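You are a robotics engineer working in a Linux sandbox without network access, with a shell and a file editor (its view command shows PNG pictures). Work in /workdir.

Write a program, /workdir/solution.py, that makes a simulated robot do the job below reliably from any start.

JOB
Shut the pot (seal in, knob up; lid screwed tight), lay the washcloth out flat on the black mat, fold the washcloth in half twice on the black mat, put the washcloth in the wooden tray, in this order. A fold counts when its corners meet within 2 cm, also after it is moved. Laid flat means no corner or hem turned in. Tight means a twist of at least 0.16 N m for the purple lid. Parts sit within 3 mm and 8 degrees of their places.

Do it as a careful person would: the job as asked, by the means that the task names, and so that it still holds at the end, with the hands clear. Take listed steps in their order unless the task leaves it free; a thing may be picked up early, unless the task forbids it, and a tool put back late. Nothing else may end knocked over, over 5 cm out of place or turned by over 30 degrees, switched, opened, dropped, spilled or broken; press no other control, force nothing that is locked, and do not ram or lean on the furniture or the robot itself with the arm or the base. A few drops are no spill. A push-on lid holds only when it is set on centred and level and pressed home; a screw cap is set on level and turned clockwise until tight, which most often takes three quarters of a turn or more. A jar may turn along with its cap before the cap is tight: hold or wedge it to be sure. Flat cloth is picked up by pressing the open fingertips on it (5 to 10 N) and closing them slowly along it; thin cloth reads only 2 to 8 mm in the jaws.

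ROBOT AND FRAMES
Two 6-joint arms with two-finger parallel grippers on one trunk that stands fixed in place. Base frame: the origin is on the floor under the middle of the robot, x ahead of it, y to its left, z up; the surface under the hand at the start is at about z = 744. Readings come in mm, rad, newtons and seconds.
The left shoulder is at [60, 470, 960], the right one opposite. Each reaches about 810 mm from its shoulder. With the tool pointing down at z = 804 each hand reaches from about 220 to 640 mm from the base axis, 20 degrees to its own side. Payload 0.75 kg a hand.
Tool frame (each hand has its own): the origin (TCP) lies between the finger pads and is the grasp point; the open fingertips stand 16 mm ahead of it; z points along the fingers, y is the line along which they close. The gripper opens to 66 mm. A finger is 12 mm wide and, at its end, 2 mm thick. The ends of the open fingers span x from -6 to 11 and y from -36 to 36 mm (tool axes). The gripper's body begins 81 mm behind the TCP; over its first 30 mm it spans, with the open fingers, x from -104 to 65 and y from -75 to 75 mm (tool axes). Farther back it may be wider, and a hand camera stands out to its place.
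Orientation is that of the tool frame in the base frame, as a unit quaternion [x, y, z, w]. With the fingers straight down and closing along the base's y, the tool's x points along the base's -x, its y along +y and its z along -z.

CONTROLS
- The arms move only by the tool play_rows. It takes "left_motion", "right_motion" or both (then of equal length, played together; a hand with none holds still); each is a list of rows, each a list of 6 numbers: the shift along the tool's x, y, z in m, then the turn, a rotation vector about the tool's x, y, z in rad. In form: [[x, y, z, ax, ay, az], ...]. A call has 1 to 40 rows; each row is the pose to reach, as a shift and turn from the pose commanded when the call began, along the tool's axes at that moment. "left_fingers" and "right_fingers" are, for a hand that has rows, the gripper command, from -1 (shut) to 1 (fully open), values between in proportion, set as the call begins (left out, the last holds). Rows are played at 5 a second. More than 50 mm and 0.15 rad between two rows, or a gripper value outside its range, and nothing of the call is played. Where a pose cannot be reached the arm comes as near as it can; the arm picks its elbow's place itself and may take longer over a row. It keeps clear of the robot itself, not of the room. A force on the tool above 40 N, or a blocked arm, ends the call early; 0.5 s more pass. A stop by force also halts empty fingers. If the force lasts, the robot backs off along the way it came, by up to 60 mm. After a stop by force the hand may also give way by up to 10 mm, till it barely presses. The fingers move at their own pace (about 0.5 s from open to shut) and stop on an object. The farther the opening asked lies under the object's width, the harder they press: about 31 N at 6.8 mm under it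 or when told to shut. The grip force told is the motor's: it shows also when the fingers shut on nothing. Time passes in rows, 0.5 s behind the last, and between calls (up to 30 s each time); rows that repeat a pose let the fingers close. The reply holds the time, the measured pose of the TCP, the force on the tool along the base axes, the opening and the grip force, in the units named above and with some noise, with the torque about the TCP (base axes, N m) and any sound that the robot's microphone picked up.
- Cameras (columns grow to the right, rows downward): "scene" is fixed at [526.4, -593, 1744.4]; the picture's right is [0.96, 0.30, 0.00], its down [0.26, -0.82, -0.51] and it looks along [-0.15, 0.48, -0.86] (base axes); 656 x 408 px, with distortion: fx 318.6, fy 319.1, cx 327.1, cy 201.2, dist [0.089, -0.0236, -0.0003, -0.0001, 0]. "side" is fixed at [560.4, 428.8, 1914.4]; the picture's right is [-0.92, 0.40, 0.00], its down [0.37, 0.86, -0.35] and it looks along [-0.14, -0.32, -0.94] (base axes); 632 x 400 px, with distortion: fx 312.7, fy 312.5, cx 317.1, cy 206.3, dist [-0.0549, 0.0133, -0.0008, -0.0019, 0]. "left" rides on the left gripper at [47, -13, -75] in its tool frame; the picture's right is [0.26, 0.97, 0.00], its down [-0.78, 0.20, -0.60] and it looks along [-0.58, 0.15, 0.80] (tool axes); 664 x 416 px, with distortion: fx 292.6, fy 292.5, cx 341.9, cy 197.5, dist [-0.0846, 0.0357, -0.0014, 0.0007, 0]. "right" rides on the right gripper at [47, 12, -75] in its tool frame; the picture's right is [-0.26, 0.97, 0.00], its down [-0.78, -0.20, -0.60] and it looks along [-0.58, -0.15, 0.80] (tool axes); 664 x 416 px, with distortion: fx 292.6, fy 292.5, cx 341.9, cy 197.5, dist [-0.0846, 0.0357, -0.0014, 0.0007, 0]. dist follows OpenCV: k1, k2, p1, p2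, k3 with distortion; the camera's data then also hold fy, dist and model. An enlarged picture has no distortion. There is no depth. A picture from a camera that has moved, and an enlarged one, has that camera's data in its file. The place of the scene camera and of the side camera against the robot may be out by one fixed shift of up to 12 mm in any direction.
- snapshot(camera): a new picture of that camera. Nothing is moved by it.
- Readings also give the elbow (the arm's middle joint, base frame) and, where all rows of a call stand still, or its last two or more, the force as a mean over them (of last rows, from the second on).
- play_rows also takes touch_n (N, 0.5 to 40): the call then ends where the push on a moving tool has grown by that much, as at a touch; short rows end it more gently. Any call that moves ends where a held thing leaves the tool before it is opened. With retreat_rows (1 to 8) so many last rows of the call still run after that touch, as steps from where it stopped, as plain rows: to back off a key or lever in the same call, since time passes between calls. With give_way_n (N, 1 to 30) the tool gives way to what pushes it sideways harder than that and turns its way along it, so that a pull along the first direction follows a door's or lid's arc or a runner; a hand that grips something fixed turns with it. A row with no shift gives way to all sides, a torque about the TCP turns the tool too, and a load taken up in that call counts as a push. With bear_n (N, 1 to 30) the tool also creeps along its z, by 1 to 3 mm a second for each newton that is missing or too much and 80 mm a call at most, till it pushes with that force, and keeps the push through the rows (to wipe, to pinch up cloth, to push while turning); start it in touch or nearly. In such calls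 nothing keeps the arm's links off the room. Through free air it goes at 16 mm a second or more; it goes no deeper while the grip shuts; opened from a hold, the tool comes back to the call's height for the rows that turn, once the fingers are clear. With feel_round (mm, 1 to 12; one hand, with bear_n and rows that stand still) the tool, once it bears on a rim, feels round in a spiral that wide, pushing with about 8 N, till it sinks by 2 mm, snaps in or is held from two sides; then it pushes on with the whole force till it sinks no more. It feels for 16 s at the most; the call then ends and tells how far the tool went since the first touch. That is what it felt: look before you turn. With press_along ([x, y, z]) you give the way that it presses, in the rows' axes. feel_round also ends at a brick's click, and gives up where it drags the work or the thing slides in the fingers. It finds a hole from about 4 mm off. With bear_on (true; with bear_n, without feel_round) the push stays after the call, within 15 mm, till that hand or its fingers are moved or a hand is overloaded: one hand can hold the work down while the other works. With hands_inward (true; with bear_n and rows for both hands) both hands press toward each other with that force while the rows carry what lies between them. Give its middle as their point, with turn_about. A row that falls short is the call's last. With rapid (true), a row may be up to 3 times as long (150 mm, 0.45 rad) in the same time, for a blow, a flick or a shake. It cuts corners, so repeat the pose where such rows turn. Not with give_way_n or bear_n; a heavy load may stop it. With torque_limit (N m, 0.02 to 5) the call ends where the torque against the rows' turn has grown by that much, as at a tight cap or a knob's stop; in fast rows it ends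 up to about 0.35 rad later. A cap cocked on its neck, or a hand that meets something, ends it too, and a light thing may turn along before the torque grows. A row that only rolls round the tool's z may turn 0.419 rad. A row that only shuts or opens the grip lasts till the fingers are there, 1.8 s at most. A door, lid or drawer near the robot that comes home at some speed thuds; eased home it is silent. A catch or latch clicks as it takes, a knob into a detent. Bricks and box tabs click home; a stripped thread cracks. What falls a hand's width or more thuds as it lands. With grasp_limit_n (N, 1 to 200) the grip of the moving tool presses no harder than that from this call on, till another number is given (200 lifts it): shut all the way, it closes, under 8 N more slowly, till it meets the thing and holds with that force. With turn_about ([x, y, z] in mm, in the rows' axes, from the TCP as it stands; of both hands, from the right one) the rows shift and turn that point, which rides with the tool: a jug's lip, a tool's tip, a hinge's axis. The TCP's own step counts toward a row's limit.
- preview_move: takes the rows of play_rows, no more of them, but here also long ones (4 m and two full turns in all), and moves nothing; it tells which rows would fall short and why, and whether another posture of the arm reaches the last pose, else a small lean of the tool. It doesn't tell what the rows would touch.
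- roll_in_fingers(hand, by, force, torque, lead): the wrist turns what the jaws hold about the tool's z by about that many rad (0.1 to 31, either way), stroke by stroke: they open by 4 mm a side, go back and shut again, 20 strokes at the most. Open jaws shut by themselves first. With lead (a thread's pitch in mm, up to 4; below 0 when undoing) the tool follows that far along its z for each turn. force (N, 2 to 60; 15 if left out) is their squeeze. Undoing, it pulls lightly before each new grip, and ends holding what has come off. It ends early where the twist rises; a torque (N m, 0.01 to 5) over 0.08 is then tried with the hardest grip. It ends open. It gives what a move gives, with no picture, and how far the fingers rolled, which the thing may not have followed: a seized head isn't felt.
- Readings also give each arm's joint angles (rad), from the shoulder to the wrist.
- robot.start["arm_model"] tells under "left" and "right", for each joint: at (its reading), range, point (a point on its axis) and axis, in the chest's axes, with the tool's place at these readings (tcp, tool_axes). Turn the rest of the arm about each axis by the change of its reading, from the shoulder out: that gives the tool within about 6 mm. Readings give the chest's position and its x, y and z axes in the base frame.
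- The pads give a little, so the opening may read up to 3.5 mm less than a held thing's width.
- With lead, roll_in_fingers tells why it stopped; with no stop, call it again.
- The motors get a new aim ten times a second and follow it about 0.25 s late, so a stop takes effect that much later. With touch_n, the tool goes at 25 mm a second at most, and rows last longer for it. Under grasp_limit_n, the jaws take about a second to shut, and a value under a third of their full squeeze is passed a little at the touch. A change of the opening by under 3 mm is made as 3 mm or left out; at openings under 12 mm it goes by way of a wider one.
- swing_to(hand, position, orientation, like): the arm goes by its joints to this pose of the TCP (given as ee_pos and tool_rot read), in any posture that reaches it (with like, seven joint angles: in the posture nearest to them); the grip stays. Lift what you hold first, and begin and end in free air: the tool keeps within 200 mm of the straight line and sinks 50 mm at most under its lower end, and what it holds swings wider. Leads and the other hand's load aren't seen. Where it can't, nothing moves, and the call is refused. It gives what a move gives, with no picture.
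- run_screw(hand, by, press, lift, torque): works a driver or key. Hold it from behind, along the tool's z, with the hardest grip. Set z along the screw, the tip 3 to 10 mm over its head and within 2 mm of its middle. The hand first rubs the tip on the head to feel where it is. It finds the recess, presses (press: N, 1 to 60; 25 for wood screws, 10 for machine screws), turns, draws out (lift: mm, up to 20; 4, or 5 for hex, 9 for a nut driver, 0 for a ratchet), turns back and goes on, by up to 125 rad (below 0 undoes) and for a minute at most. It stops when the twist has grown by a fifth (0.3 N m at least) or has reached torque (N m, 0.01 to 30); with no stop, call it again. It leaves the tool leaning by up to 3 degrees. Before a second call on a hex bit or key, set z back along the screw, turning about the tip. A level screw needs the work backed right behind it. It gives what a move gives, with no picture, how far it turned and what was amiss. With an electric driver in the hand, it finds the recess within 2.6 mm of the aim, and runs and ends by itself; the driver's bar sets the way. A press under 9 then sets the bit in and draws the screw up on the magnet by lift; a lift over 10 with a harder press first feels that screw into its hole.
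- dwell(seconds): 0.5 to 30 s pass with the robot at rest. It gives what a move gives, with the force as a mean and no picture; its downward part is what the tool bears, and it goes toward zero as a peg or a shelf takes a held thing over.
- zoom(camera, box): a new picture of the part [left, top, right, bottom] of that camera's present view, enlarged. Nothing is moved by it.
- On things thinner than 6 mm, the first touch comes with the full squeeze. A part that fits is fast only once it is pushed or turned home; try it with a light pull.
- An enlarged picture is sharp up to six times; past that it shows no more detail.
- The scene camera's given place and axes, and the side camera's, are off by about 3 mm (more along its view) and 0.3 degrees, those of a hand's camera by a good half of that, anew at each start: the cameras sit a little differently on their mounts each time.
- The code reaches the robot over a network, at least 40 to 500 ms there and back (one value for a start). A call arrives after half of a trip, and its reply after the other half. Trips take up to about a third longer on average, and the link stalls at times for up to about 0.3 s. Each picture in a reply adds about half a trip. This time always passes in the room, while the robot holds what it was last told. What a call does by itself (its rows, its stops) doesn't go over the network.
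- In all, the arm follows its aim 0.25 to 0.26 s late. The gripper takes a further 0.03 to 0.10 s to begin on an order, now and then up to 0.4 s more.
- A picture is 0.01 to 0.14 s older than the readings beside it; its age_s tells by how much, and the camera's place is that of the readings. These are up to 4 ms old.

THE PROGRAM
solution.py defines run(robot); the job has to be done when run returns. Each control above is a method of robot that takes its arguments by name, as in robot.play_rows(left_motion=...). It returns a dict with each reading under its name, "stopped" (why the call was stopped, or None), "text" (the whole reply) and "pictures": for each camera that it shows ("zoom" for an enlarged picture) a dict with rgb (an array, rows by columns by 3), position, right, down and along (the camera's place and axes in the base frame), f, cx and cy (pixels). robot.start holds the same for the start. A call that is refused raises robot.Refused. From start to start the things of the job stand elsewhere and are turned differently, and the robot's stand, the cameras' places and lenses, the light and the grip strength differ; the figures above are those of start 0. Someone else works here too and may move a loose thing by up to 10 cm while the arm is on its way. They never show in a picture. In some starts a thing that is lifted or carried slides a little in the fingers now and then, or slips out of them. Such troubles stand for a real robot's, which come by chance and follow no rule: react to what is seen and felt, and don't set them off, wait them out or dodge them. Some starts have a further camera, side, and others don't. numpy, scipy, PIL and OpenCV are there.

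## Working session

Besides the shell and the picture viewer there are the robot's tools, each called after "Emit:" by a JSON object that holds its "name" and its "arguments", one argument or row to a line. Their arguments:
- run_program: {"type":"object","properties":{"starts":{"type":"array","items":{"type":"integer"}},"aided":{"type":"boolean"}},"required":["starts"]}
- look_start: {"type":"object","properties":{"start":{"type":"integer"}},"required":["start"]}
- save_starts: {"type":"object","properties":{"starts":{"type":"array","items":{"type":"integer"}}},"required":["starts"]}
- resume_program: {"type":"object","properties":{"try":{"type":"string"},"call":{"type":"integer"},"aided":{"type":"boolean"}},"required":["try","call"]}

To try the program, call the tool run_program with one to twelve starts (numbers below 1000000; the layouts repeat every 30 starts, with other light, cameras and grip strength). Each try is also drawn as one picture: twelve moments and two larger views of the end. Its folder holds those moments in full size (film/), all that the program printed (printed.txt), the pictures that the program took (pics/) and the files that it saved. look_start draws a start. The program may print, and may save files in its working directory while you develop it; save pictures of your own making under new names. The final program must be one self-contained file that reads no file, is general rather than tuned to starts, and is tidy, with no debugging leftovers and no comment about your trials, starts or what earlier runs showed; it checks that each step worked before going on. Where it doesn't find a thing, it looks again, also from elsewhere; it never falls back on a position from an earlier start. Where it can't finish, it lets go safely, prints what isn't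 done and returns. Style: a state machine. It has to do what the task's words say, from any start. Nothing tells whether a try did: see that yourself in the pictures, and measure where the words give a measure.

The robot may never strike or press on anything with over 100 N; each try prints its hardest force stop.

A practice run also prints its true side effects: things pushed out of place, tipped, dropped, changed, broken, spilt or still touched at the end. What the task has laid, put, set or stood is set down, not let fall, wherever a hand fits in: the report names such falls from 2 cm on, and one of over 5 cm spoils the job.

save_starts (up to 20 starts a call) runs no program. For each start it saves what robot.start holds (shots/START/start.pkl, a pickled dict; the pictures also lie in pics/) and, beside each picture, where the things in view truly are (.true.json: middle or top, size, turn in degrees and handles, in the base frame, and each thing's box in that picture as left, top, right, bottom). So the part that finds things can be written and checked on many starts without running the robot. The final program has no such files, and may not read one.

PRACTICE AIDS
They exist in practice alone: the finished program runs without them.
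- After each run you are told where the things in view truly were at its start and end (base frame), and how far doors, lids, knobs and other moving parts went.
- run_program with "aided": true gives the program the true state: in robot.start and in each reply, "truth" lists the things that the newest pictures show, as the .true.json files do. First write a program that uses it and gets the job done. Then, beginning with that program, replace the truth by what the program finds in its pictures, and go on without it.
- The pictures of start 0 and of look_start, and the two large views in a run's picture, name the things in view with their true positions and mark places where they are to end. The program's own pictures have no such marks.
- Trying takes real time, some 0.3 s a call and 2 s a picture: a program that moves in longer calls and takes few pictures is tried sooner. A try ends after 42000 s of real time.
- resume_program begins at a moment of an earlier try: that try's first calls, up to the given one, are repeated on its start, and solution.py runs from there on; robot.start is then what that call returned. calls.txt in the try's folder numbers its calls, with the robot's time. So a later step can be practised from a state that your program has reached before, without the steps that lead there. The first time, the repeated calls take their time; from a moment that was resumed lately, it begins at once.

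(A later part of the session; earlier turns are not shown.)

```bash
cd /workdir && cat src/75_cloth.py
```

```text
class ClothWork:
    """Spreads, folds and stows the cloth."""

    LEFTWARDS = np.pi / 2
    NEARER, RIGHTWARDS = np.array([-1.0, 0.0]), np.array([0.0, -1.0])
    # The hands aim this far beyond the lower half's corner, since the corner that they hold falls short of them.
    OVERLAP = np.array([10.5, 0.0])
    # How far apart the corners of a fold may lie.
    FOLD_TOLERANCE = 20.0

    def __init__(self, rig, mat, pot):
        self.rig, self.mat, self.pot = rig, mat, pot
        self.hands = Hands(rig)
        self.left, self.right = self.hands.both
        self.lead, self.helper = self.hands.both
        self.view = self.sheet = self.hem = self.tail = self.tail_place = self.tray = self.tips = None
        self.hanging, self.misses, self.leeway = 0.0, 0, 0.0
        self.tried = []

    def see(self, cameras, centre, half, z=CLOTH_Z):
        """The cloth round centre, as these cameras show it from where they are."""
        plan = Plan(centre, half, 1.0 if np.max(half) < 160 else 1.5)
        box = at_height(plan.xy[::10, ::10].reshape(-1, 2), z)
        view = ClothView(plan, [self.rig.look_at(camera, box) for camera in cameras], z)
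        log_cloth(self.rig)  # DEV
        return view

    def watch(self, hands, centre, half, z=CLOTH_Z):
        """The cloth round centre, seen from above by these hands and by the scene camera."""
        arms = [hand.arm for hand in hands]
        self.rig.move({arm: [lifted(arm, 860), halfway(arm, lifted(arm, 860), watch_pose(arm, centre)),
                             watch_pose(arm, centre)] for arm in arms},
                      speed=200, rest=2, openings={arm: FULL_OPENING for arm in arms})
        view = self.see([arm.name for arm in arms] + ["scene"], centre, half, z)
        if not view.found:
            raise Trouble("the cloth is not where it was")
        return view

    def locate(self):
        """Where the cloth lies, roughly."""
        park(self.rig)
        scene = self.rig.look("scene")
        self.mat = find_mat(scene) or self.mat
        plan = Plan(self.mat.place([30, 0]), [280, 620], 3)
        view = ClothView(plan, [scene])
        for arm, side in ((self.rig.left, 380), (self.rig.right, -380), (self.rig.left, 0)):
            if not view.found:
                self.rig.move({arm: watch_pose(arm, self.mat.place([0, side]))}, speed=200, rest=2)
                view = ClothView(plan, [self.rig.look(arm.name)])
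        if not view.found:
            raise Trouble("the cloth was not found")
        return view.middle

    def look(self, centre=None, half=260):
        centre = self.locate() if centre is None else centre
        hands = [hand for hand in self.hands.both if hand.arm.side * centre[1] > -200]
        self.view = self.watch(hands, centre, half)
        self.sheet = Sheet(self.view)

    def outside_tray(self, places):
        """How far the farthest of these places lies beyond the edge of the tray's floor."""
        return np.inf if self.tray is None else (np.abs(self.tray.local(places)) - TRAY_HALF).max()

    def floor(self, spot):
        """The height of what the cloth lies on at this spot, over the mat's."""
        if self.outside_tray(spot.place) < 0:
            return TRAY_FLOOR_Z - MAT_Z
        on_mat = any(self.mat.holds(spot.place + depth * spot.inward, -3) for depth in (-8, Hand.SCOOP_DEPTH))
        return 0.0 if on_mat else TABLE_Z - MAT_Z

    def has_room(self, spot):
        """Whether fingers at this spot keep clear of the pot and of the tray's walls."""
        return not -24 < self.outside_tray(spot.place) < TRAY_WALL + 28 and length(spot.place - self.pot[:2]) > 75

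    def look_closely(self, spots, plan, z=CLOTH_Z):
        """Brings each hand over its spot, as plan(hand, spot) tells; returns the spots as they show from there."""
        self.hands.hover({hand: plan(hand, spot) for hand, spot in spots.items()})
        seen = {}
        for hand, spot in spots.items():
            view = self.see([hand.arm.name], spot.place + 20 * spot.inward, 80, z)
            seen[hand] = spot.seen_in(view) if view.found else None
            if seen[hand] is None:
                raise Trouble("from close by the cloth does not look as it did")
            log("  close look", hand.arm.name, spot.place, seen[hand].place - spot.place, "err", corner_error(self.rig, seen[hand].place))  # DEV
        return seen

    def take(self, spots, plan, z=CLOTH_Z, thickness=0.3):
        """Pinches each hand's spot as plan(hand, spot) tells, till the jaws hold this thickness.

        Returns the spots as they showed from close by."""
        spots, empty = dict(spots), list(spots)
        for self.misses in range(3):
            spots.update(self.look_closely({hand: spots[hand] for hand in empty}, plan, z))
            self.hands.pinch({hand: plan(hand, spots[hand]) for hand in empty})
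            empty = [hand for hand in empty if hand.arm.opening <= thickness]
            if not empty:
                self.misses = 0
                return spots
            self.hands.release(empty)
        self.misses = 0
        raise Trouble("the fingers got no hold of the cloth")

    def take_tip(self, hand, corner, way):
        """Scoops a corner by as little as will hold, since a deep scoop may double its tip over."""
        def plan(hand, corner):
            depth = (Hand.TIP_DEPTH, Hand.FULL_DEPTH, Hand.FULL_DEPTH + 7)[self.misses]
            return hand.plan_scoop(corner.tip, self.floor(corner), (way,), depth)

        return self.take({hand: corner}, plan)[hand]

    def edges(self):
        """Places to pick the cloth up by. Best is a hem beside a corner: it then hangs with one corner lowest."""
        view, choices = self.view, []
        for corner in view.true_corners:
            for way, run in zip((1, -1), corner.hems):
                if run >= 54:
                    distance = min(run - 12, 78)
                    edge = Edge(corner.view, corner.index + way * distance // 2)
                    choices.append((400 + 50 * corner.score + distance, edge))
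        for index in range(0, len(view.outline), 8):
            beside = view.along(index, np.arange(-24, 25, 4))
            if view.clear[index] and all(length(corner.place - beside[6]) > 50 for corner in view.corners):
                choices.append((length(beside[6] - view.middle) - 12 * fit_line(beside)[2], Edge(view, index)))
        return [edge for _, edge in sorted(choices, key=lambda choice: -choice[0])
                if self.has_room(edge) and all(length(edge.place - place) > 25 for place in self.tried[-3:])]

    def pick_up(self):
        """Takes the cloth by an edge, with the hand that leans least for it, and lifts it clear."""
        def plan(hand, edge):
            return hand.plan_scoop(edge, self.floor(edge), depth=Hand.FULL_DEPTH + 4 * self.misses)

        for edge in self.edges():
            pinches = {hand: plan(hand, edge) for hand in self.hands.both}
            leans = {hand: length(pinch.stance[4:]) for hand, pinch in pinches.items() if pinch is not None}
            if leans:
                break
        else:
            raise Trouble("the cloth is out of reach")
        self.tried.append(edge.place)
        self.lead, self.helper = self.hands.both[::1 if min(leans, key=leans.get) is self.left else -1]
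        park(self.rig, [self.helper.arm])
        self.take({self.lead: edge}, plan)
        self.hands.carry([self.hands.raised([self.lead], 60),
                          {self.lead: stance(self.view.middle, 400, self.lead.stance[3])}], 180)

    def trail(self):
        """Lets the cloth hang and drags it over the mat, so that its lowest corner trails flat before the other hand.

        Returns whether it hung long enough to be stretched between that corner and the hand."""
        hand, eye, side = self.lead, self.helper.arm, self.lead.arm.side
        x, y = self.mat.centre
        place = np.array([x - 110, y / 2 + side * 60])
        self.hands.carry([{hand: stance(place, 450, hand.arm.azimuth(place))}], 180)
        viewpoint = aim_pose(eye, eye.shoulder + [230, side * 40, -10], hand.place - 260 * UP)
        self.rig.move({eye: viewpoint}, speed=200, rest=2)
        self.hanging = hanging = hanging_length(self.rig.look(eye.name), hand.place)
        log("HANG", hand.arm.name, self.hanging, hang_truth(self.rig, hand.place))  # DEV
        if hanging < 120:
            raise Trouble("the cloth does not hang from the hand")
        park(self.rig, [eye])
        self.tail_place = np.array([np.clip(x - 140, 350, 420), np.clip(-side * 60, y - 110, y + 110)])
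        way = heading(side * np.arcsin(min((170 + side * (y - self.tail_place[1])) / 360, 0.7)))

        def dragged(distance, z):
            return {hand: stance(self.tail_place + distance * way, z, hand.stance[3])}

        self.hands.carry([dragged(-130, hanging + 30)], 180, rest=3)
        self.hands.carry([dragged(10, hanging - 45), dragged(hanging - 50, 90), dragged(hanging - 10, 20)])
        return hanging > 285

    def stretch(self):
        """Takes the trailing corner too and drags the cloth sideways on, so that a neighbouring corner trails."""
        head, hands = self.lead.place[:2], self.hands
        view = self.watch([self.helper], 0.8 * self.tail_place + 0.2 * head, 190)
        farthest = np.linalg.norm(view.outline - head, axis=1).max()
        ends = [corner for corner in view.likely_corners(unit(self.tail_place - head))
                if length(corner.place - head) > farthest - 20]
        if not ends:
            raise Trouble("no corner trails")
        self.tail = self.take_tip(self.helper, ends[0], self.lead.arm.side)
        span = self.left.stance[:2] - self.right.stance[:2]
        width, turned = max(length(span), self.hanging - 20), self.LEFTWARDS - bearing(span)
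        yaws = {self.lead: self.lead.stance[3] + turned, self.helper: self.helper.stance[3]}
        x, y = np.clip(self.mat.centre[0] - 220, 265, 330), self.mat.centre[1] - 5

        def dragged(distance, z):
            return {hand: stance([x + distance, y + hand.arm.side * width / 2], z, yaw) for hand, yaw in yaws.items()}

        hands.carry([hands.raised(yaws, 180), dragged(0, 280)], rest=4)
        hands.carry([dragged(120, 185), dragged(300, 70), dragged(340, 20)])
        hands.release([self.lead])

    def take_neighbour(self):
        """Takes the corner that now trails; the stripes tell which hem joins it to the one that is held."""
        held, side = self.helper.place[:2], self.lead.arm.side
        view = self.watch([self.lead], held + [-170, side * 150], 200)
        corners = [corner for corner in view.likely_corners(self.NEARER) if 190 < length(corner.place - held) < 310
                   and (corner.legs @ unit(held - corner.place)).max() > 0.75]
        if not corners:
            raise Trouble("no second corner trails")
        corner = min(corners, key=lambda c: c.place[0] - 60 * c.score + 20 * isinstance(c, SheetCorner))
        corner = self.take_tip(self.lead, corner, -side)
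        leg = corner.leg_along(held - corner.place)
        tail_leg = self.tail.striped if leg == corner.striped else 1 - self.tail.striped
        self.hem = Hem({self.lead: corner, self.helper: self.tail},
                       {self.lead: corner.legs[leg], self.helper: self.tail.legs[tail_leg]})

    def take_hem(self, likeliest):
        """Takes the hem of a nearly open cloth that is likeliest to mend it, or else the opposite one.

        Returns False if none is within reach."""
        def way(hand, corner):
            return corner.leg_along(hand.arm.side * (b.place - a.place))

        def plan(hand, corner):
            spot = corner.beside(way(hand, corner))
            turn_of_hand = -np.sign(across(hand.arm.side * (b.place - a.place)) @ corner.inward)
            lean_apart = max(CLOTH_SIDE - 8 - length(a.place - b.place), 0.0) / 160
            depth = Hand.SCOOP_DEPTH + 3 * self.misses
            return hand.plan_scoop(spot, self.floor(spot), (turn_of_hand,), depth, pitch=lean_apart)

        def cost(pair):
            (left_x, left_y), (right_x, right_y) = (corner.place for corner in pair)
            doubtful = sum(corner.score < TRUE_CORNER for corner in pair)
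            return nearness * (left_x + right_x) + 0.02 * (right_y - left_y) + 3 * doubtful

        sheet = self.sheet
        square = sheet.measures(CLOTH_SIDE, CLOTH_SIDE, 25, 20, 25)
        far_hem_fine = square and max(sheet.bluntness[sheet.far_left], sheet.bluntness[sheet.far_right]) < TURNED_TIP
        nearness = 0.02 if far_hem_fine == likeliest else -0.02
        corners = sheet.corners if square else self.view.true_corners
        pairs = [(a, b) for a in corners for b in corners
                 if 235 < length(a.place - b.place) < CLOTH_SIDE + 20 and a.place[1] > b.place[1] - 80]
        for a, b in sorted(pairs, key=cost):
            if plan(self.left, a) is not None and plan(self.right, b) is not None:
                taken = self.take({self.left: a, self.right: b}, plan)
                self.hem = Hem(taken, {hand: corner.legs[way(hand, corner)] for hand, corner in taken.items()})
                return True
        return False

    @property
    def flat_place(self):
        """Where the middle of the open cloth is to lie: on the mat, and within both hands' reach."""
        return np.maximum(self.mat.centre - 45, [470, 0])

    def lay(self):
        """Lets the cloth hang by its hem and draws it flat over the mat, towards the robot."""
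        hem, (x, y) = self.hem, self.flat_place
        near = x - CLOTH_SIDE / 2 + Hand.SCOOP_DEPTH
        far = min(near + 370, 735, self.left.arm.walls[0] - 60)

        def at(x, z, flips=Hem.HANGING):
            return hem.stances(np.array([x, y]), z, self.LEFTWARDS, flips)

        self.hands.carry([self.hands.raised(self.hands.both, 120), at(x, 310), at(far, 320)], rest=5)
        show_hands(self.rig, "hem", 200)  # DEV
        self.hands.carry([at(far - 10, 280), at(far - 80, 235), at(near + 50, 55, hem.trailing()),
                          at(near, 8, hem.trailing())], 130)
        self.hands.lay_corners(self.hands.both, self.NEARER, 5)
        self.look(self.flat_place, 210)

    def smooth(self, corner, other):
        """Strokes the hem out to this corner, while the second hand holds it down near the other one."""
        hand, holder = self.hands.both[::1 if corner.place[1] > other.place[1] else -1]
        outward = unit(corner.place - other.place)
        inward = across(outward) * np.sign(across(outward) @ corner.inward)
        stroke = hand.plan_stroke(corner.place + 8 * inward - 65 * outward, 1.5, 77 * outward, 3.0)
        hold = holder.plan_stroke(other.place + 25 * inward + 45 * outward, 1.5, -0.1 * outward, 9.0)
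        self.hands.stroke({hand: stroke, holder: hold})

    def groom(self):
        """Strokes a spread cloth flat: unrolls tips that are turned in, smooths the hems and draws out their slack."""
        sheet, hands = self.sheet, self.hands
        for corners in ((sheet.far_left, sheet.far_right), (sheet.near_left, sheet.near_right)):
            unrolled = {hand: hand.plan_stroke(corner.place + 17 * corner.inward, 3.0, 22 * corner.inward, 4.0)
                        for hand, corner in zip(hands.both, corners) if sheet.bluntness[corner] > TURNED_TIP}
            if unrolled:
                hands.stroke(unrolled)
            slack = CLOTH_SIDE - length(corners[0].place - corners[1].place)
            for corner, other in (corners, corners[::-1]):
                if sheet.bluntness[corner] > RAISED_TIP or slack > (6 if corner.place[0] < sheet.middle[0] else 16):
                    self.smooth(corner, other)
        tugs = {}
        for hand, near, far in zip(hands.both, (sheet.near_left, sheet.near_right), (sheet.far_left, sheet.far_right)):
            slack, way = CLOTH_SIDE - length(near.place - far.place), unit(near.place - far.place)
            if slack > 10:
                tugs[hand] = hand.plan_stroke(near.place + 16 * near.inward - 5 * way, 1.5, (slack + 4) * way, 3.0)
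        if tugs:
            hands.stroke(tugs)
        self.look(self.flat_place, 210)

    @property
    def lies_spread(self):
        """Whether the cloth lies open on the mat, square to the robot and within both hands' reach."""
        sheet = self.sheet
        return (sheet.measures(CLOTH_SIDE, CLOTH_SIDE, 36, 15, 20) and sheet.share > 0.9 and abs(sheet.turn) < 0.3
                and self.lies_on_mat and length(sheet.middle - self.flat_place) < 75)

    def lies_flat(self, groomed, lays):
        """Whether no corner or hem is turned in.

        Tips that still stand up after grooming are creased, and so are waves that outlast several lays."""
        sheet, waves = self.sheet, np.clip(lays - 2, 0, 5)
        share, slack, bluntness = (0.955 - 0.006 * waves, 18 + waves, TURNED_TIP) if groomed else (0.97, 11, RAISED_TIP)
        return (self.lies_spread and sheet.share > share and sheet.sides.min() > CLOTH_SIDE - slack
                and max(sheet.bluntness.values()) < bluntness)

    @property
    def lies_on_mat(self):
        return all(self.mat.holds(place, -3) for place in self.sheet.places)

    @property
    def lies_halved(self):
        sheet, leeway = self.sheet, self.leeway
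        bluntness = max(sheet.bluntness[sheet.far_left], sheet.bluntness[sheet.far_right])
        return (sheet.measures(CLOTH_SIDE / 2, CLOTH_SIDE, 13 + leeway, 10 + leeway, 12 + leeway)
                and abs(sheet.turn) < 0.3 and bluntness < TURNED_TIP + leeway)

    @property
    def lies_quartered(self):
        """Whether it is a neat square. Where one half falls short of the other, the side with the four hems grows."""
        leeway = self.leeway
        return self.sheet.measures(CLOTH_SIDE / 2, CLOTH_SIDE / 2, np.array([15, 30, 15, 17]) + 3 * leeway,
                                   np.array([20, 12, 13, 13]) + leeway, np.array([14, 20, 14, 14]) + leeway)

    def lay_fold(self, end, way):
        """Lifts the ridge that both hands hold, so that the halves hang together, and draws them along way to end."""
        hands, run = self.hands, 195
        span = self.left.stance[:2] - self.right.stance[:2]
        turned = wrap(bearing(way) - np.pi / 2 - bearing(span), np.pi)
        half = length(span) / 2 * heading(bearing(span) + turned)
        first = {hand: hand.stance for hand in hands.both}

        def at(back, z):
            return {hand: stance(end - back * way + hand.arm.side * half, z, start[3] + turned, start[4:])
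                    for hand, start in first.items()}

        hands.carry([hands.raised(first, 60), hands.raised(first, 175), at(run, 175)], 120, rest=4)
        show_hands(self.rig, "hang", 130); rel(self.rig, "hang")  # DEV
        hands.carry([at(run - 10, 135), at(run - 60, 98), at(45, 42), at(0, 14)], 100, rest=2)
        hands.release(hands.both)

    def fold_once(self):
        """Pinches up the middle of both side hems and lays the fold towards the robot."""
        sheet = self.sheet
        rel(self.rig, "flat")  # DEV
        spots = {self.left: Spot.between(sheet.far_left, sheet.near_left),
                 self.right: Spot.between(sheet.near_right, sheet.far_right)}
        self.take({hand: Spot(spot.place + 2.5 * self.NEARER, spot.inward) for hand, spot in spots.items()},
                  Hand.plan_ridge)
        end = np.array([max(self.mat.centre[0] - 185, 330), self.mat.centre[1] - 55])
        self.lay_fold(end, self.NEARER)
        self.look(end - 60 * self.NEARER, [140, 210])
        rel(self.rig, "fold1")  # DEV
        if fail_once("fold1"): raise Trouble("test")  # DEV
        if not (self.lies_halved and self.lies_on_mat):
            raise Trouble("the first fold is not neat")

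    def stagger(self):
        """Slides the strip's upper layer a little to the right: it will have the longer way round the second fold."""
        sheet, hand = self.sheet, self.right
        along = unit(sheet.far_right.place - sheet.far_left.place)
        place = sheet.far_left.place + 90 * along - 25 * across(along)
        self.hands.stroke({hand: hand.plan_stroke(place, 3.0, 14 * along, 3.0)})
        self.rig.move({hand.arm: hand.arm.pose.shifted(np.array([-60, -140, 40]))})
        rel(self.rig, "staggered")  # DEV

    def take_end(self):
        """Takes the strip's left end by both corners; returns where its open corner lay."""
        far, near, z = self.left, self.right, CLOTH_Z + CLOTH_THICKNESS

        def plan(hand, corner):
            if hand is far:
                return hand.plan_scoop(corner.beside(corner.leg_along(self.NEARER)), 0.0, (1,))
            spot = corner.beside(corner.leg_along(self.RIGHTWARDS), 16 + 6 * self.misses)
            return hand.plan_scoop(spot, 0.0, (1,), 16 + 2 * self.misses, 1.3)

        open_corner = self.look_closely({far: self.sheet.far_left}, plan, z)[far].place
        self.rig.move({far.arm: within_reach(far.arm, far.arm.pose.shifted(np.array([35, 45, 20])))})
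        closed_corner = self.take({near: self.sheet.near_left}, plan, z)[near].place
        span = open_corner - closed_corner
        self.hands.slip_under(far, near, Rectangle(closed_corner, bearing(span)), length(span))
        return Rectangle(open_corner, bearing(span))

    def fold_twice(self):
        """Lets the strip hang by its left end, trails its tail over the mat, and brings that end back on top of it.

        The strip is turned a little on the way, so that the new fold comes to face the tray."""
        hands, far, near = self.hands, self.left, self.right
        rel(self.rig, "start")  # DEV
        self.stagger()
        start = self.take_end()
        rel(self.rig, "pinched")  # DEV
        first = {hand: hand.stance for hand in hands.both}

        def at(end, back, z, lean=0.45, out=0.0):
            """The held end, this far back from where end has its open corner."""
            rises = {far: 0.0, near: np.interp(z, [60, 160], [0, -12])}
            leans = {far: np.array([0.0, -lean]), near: np.array([0.3, 0.45])}
            return {hand: stance(end.place(start.local(held[:2]) + [out, -back]), z + rises[hand],
                                 held[3] + end.yaw - start.yaw, leans[hand] @ end.axes) for hand, held in first.items()}

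        x, y = self.mat.centre - 105
        folded = Rectangle([max(x, 400), max(y, -20, (x - 475) / 2)], 0.25)
        tail, notch = Rectangle(folded.place([CLOTH_SIDE / 4, CLOTH_SIDE / 4]), folded.yaw), 0.0
        hands.carry([at(start, 30, 130), at(tail, -105, 305)], 130, rest=5)
        rel(self.rig, "hang"); show_hands(self.rig, "hang", 130)  # DEV
        hands.carry([at(tail, -95, 272), at(tail, -25, 228), at(tail, 150, 160)], 110, rest=2)
        hands.carry([at(tail, 130, 138), at(tail, 85, 108, out=10)], 100, rest=2)
        rel(self.rig, "tail")  # DEV
        glimpse = self.find_tail(tail, 75)
        tail, notch = glimpse or (tail, notch)
        for back, z in ((75, 98), (52, 82)):
            hands.carry([at(tail, back, z, out=18)], 80, rest=2)
            dump('own', np.hstack([self.rig.look(n).rgb for n in (LEFT, RIGHT)]))  # DEV
            seen = self.find_tail(tail, 75 if glimpse is None else 35)
            if seen is not None:
                tail, notch = seen
                break
        if notch > self.FOLD_TOLERANCE + self.leeway:
            raise Trouble("the corners of the strip's tail do not meet")
        tail = Rectangle(tail.place(self.OVERLAP), tail.yaw)
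        hands.carry([at(tail, 45, 62), at(tail, 15, 31, 0.65), at(tail, 0, 18, 0.8)], 80, rest=2)
        rel(self.rig, "placed")  # DEV
        hands.release([near], 20)
        hands.slip_out(far, tail.axes[1])
        self.look(tail.place([-CLOTH_SIDE / 4, -CLOTH_SIDE / 4]), 150)
        rel(self.rig, "fold2"); corner_shots(self, (LEFT, RIGHT), CLOTH_Z + 4)  # DEV
        if fail_once("fold2"): raise Trouble("test")  # DEV
        if not (self.lies_quartered and self.lies_on_mat):
            raise Trouble("the second fold is not neat")

    def find_tail(self, tail, within):
        """The open corner of the strip's tail, midway between the tips of its layers, and how far these lie apart.

        The left hand looks from under the end that it holds; None if no corner shows within this distance of tail."""
        view = self.see([LEFT], tail.place([-15, -15]), 110, CLOTH_Z + CLOTH_THICKNESS)
        outward = unit(tail.axes.sum(axis=0))
        corners = [corner for corner in view.corners
                   if length(corner.place - tail.centre) < within and corner.inward @ outward < -0.75]
        if not corners:
            log("TAIL not seen")  # DEV
            return None
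        rough = max(corners, key=lambda corner: corner.place @ outward)
        hem, edge = (fit_line(view.along(rough.index, run))[1] for run in (np.arange(18, 44, 2), -np.arange(18, 70, 2)))
        yaw = tail.yaw + np.clip(wrap(bearing(across(edge) - 0.5 * hem) - tail.yaw), -0.15, 0.15)
        near = view.along(rough.index, np.arange(-36, 37, 2))
        outer, inner = (near[np.argmax(near @ heading(yaw + slant))] for slant in (0.3, np.pi / 2 - 0.3))
        log("TAIL off plan", tail.local((outer + inner) / 2), "turn", np.degrees(wrap(np.array([bearing(across(edge)), bearing(-hem)]) - tail.yaw)), "notch", inner - outer, "at", (outer + inner) / 2)  # DEV
        return Rectangle((outer + inner) / 2, yaw), length(outer - inner)

    def find_tray(self):
        pictures = [self.rig.look("scene")]
        if self.right.pinch is None:
            arm = self.rig.right
            self.rig.move({arm: watch_pose(arm, self.mat.place([20, -380]))}, speed=200, rest=2)
            pictures.append(self.rig.look(arm.name))
        return find_tray(pictures, self.mat)

    def follow_tray(self):
        tray = self.find_tray()
        if tray is not None and length(tray.centre - self.tray.centre) > 20:
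            self.tray = tray

    def take_fold(self):
        """Scoops the middle of the second fold. The left hand draws the top layer taut, so that the fold stands up."""
        def plan(hand, spot):
            pinch = hand.plan_scoop(spot, 0.0, (-1,), 16 + 3 * self.misses, 2, margin=9)
            if pinch is not None:
                pinch.press, pinch.follow = 3.5, 9.0
            return pinch

        spot = Spot.between(self.sheet.near_right, self.sheet.far_right)
        corner = Rectangle(self.sheet.far_left.place, bearing(spot.inward) - self.LEFTWARDS)
        landing = stance(corner.place([-60, -35]), 5.0, corner.yaw, [0.2, -0.55] @ corner.axes)
        try:
            self.hands.land({self.left: Pinch(landing, 0.0, spot.inward, 14 * spot.inward, 3.0)})
            rel(self.rig, "pulled"); log("  pull", (self.left.arm.pose.p + self.left.arm.pose.R @ lowest_nip(0.2) - MAT_Z * UP - landing[:3]), self.left.arm.force)  # DEV
            return self.take({self.right: spot}, plan, CLOTH_Z + 3, 2.3)[self.right]
        finally:
            self.hands.lift([self.left])
            park(self.rig, [self.rig.left])

    def stow(self):
        """Takes the cloth by its second fold and draws it, low, over the rim and into the tray."""
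        hand, hands = self.right, self.hands
        self.tray = self.find_tray()
        if self.tray is None:
            raise Trouble("the tray was not found")
        spot = self.take_fold()
        rel(self.rig, "clamped")  # DEV
        first = hand.stance

        def at(back, z):
            along = np.clip(self.tray.local(first[:2])[0], -45, 45)
            return {hand: stance(self.tray.place([along, back + 3 - CLOTH_SIDE / 4]), z, self.tray.yaw)}

        hands.carry([{hand: first + np.r_[-out * spot.inward, z, 0, 0, 0]} for out, z in ((5, 15), (40, 42))], 80)
        self.follow_tray()
        hands.carry([at(205, 66), at(130, 66)], 90)
        self.follow_tray()
        hands.carry([at(90, 56), at(35, 35), at(0, 12)], 90, rest=2)
        rel(self.rig, "in tray")  # DEV
        hands.release([hand], 24)

    def look_into_tray(self):
        """Checks that the cloth lies in the tray, and that its top layer's tip has not slid off the others'."""
        self.view = self.watch([self.right], self.tray.centre, 190, TRAY_FLOOR_Z + 4)
        self.sheet = sheet = Sheet(self.view)
        rel(self.rig, "stowed"); corner_shots(self, (RIGHT,), TRAY_FLOOR_Z + 6)  # DEV
        view = self.see([RIGHT], sheet.middle, 125, TRAY_FLOOR_Z + 6)
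        self.tray = self.find_tray() or self.tray
        if not view.found or self.outside_tray(sheet.places) > 8:
            raise Trouble("the cloth does not lie within the tray")
        yaw = bearing(sheet.near_left.place - sheet.near_right.place) - self.LEFTWARDS
        self.tips = Rectangle(view.outline[np.argmax(view.outline @ heading(yaw + 1.15))], yaw)
        slip = self.tips.centre - view.top_tip(self.tips)
        log("SLIP", self.tips.axes @ slip, "yaw", np.degrees(yaw))  # DEV
        if fail_once("stow"): raise Trouble("test")  # DEV
        if not self.lies_quartered or length(slip) > self.FOLD_TOLERANCE + self.leeway:
            raise Trouble("the folds have come apart")

    def pat(self):
        """Presses the tips down and strokes the upper layers back, since scooping has drawn the lowest one in."""
        hand, corner = self.right, Rectangle(self.sheet.far_left.place, self.tips.yaw)
        self.hands.stroke({hand: hand.plan_stroke(corner.place([-17, -16]), 7.0, -8 * corner.axes[1], 3.0)})
```

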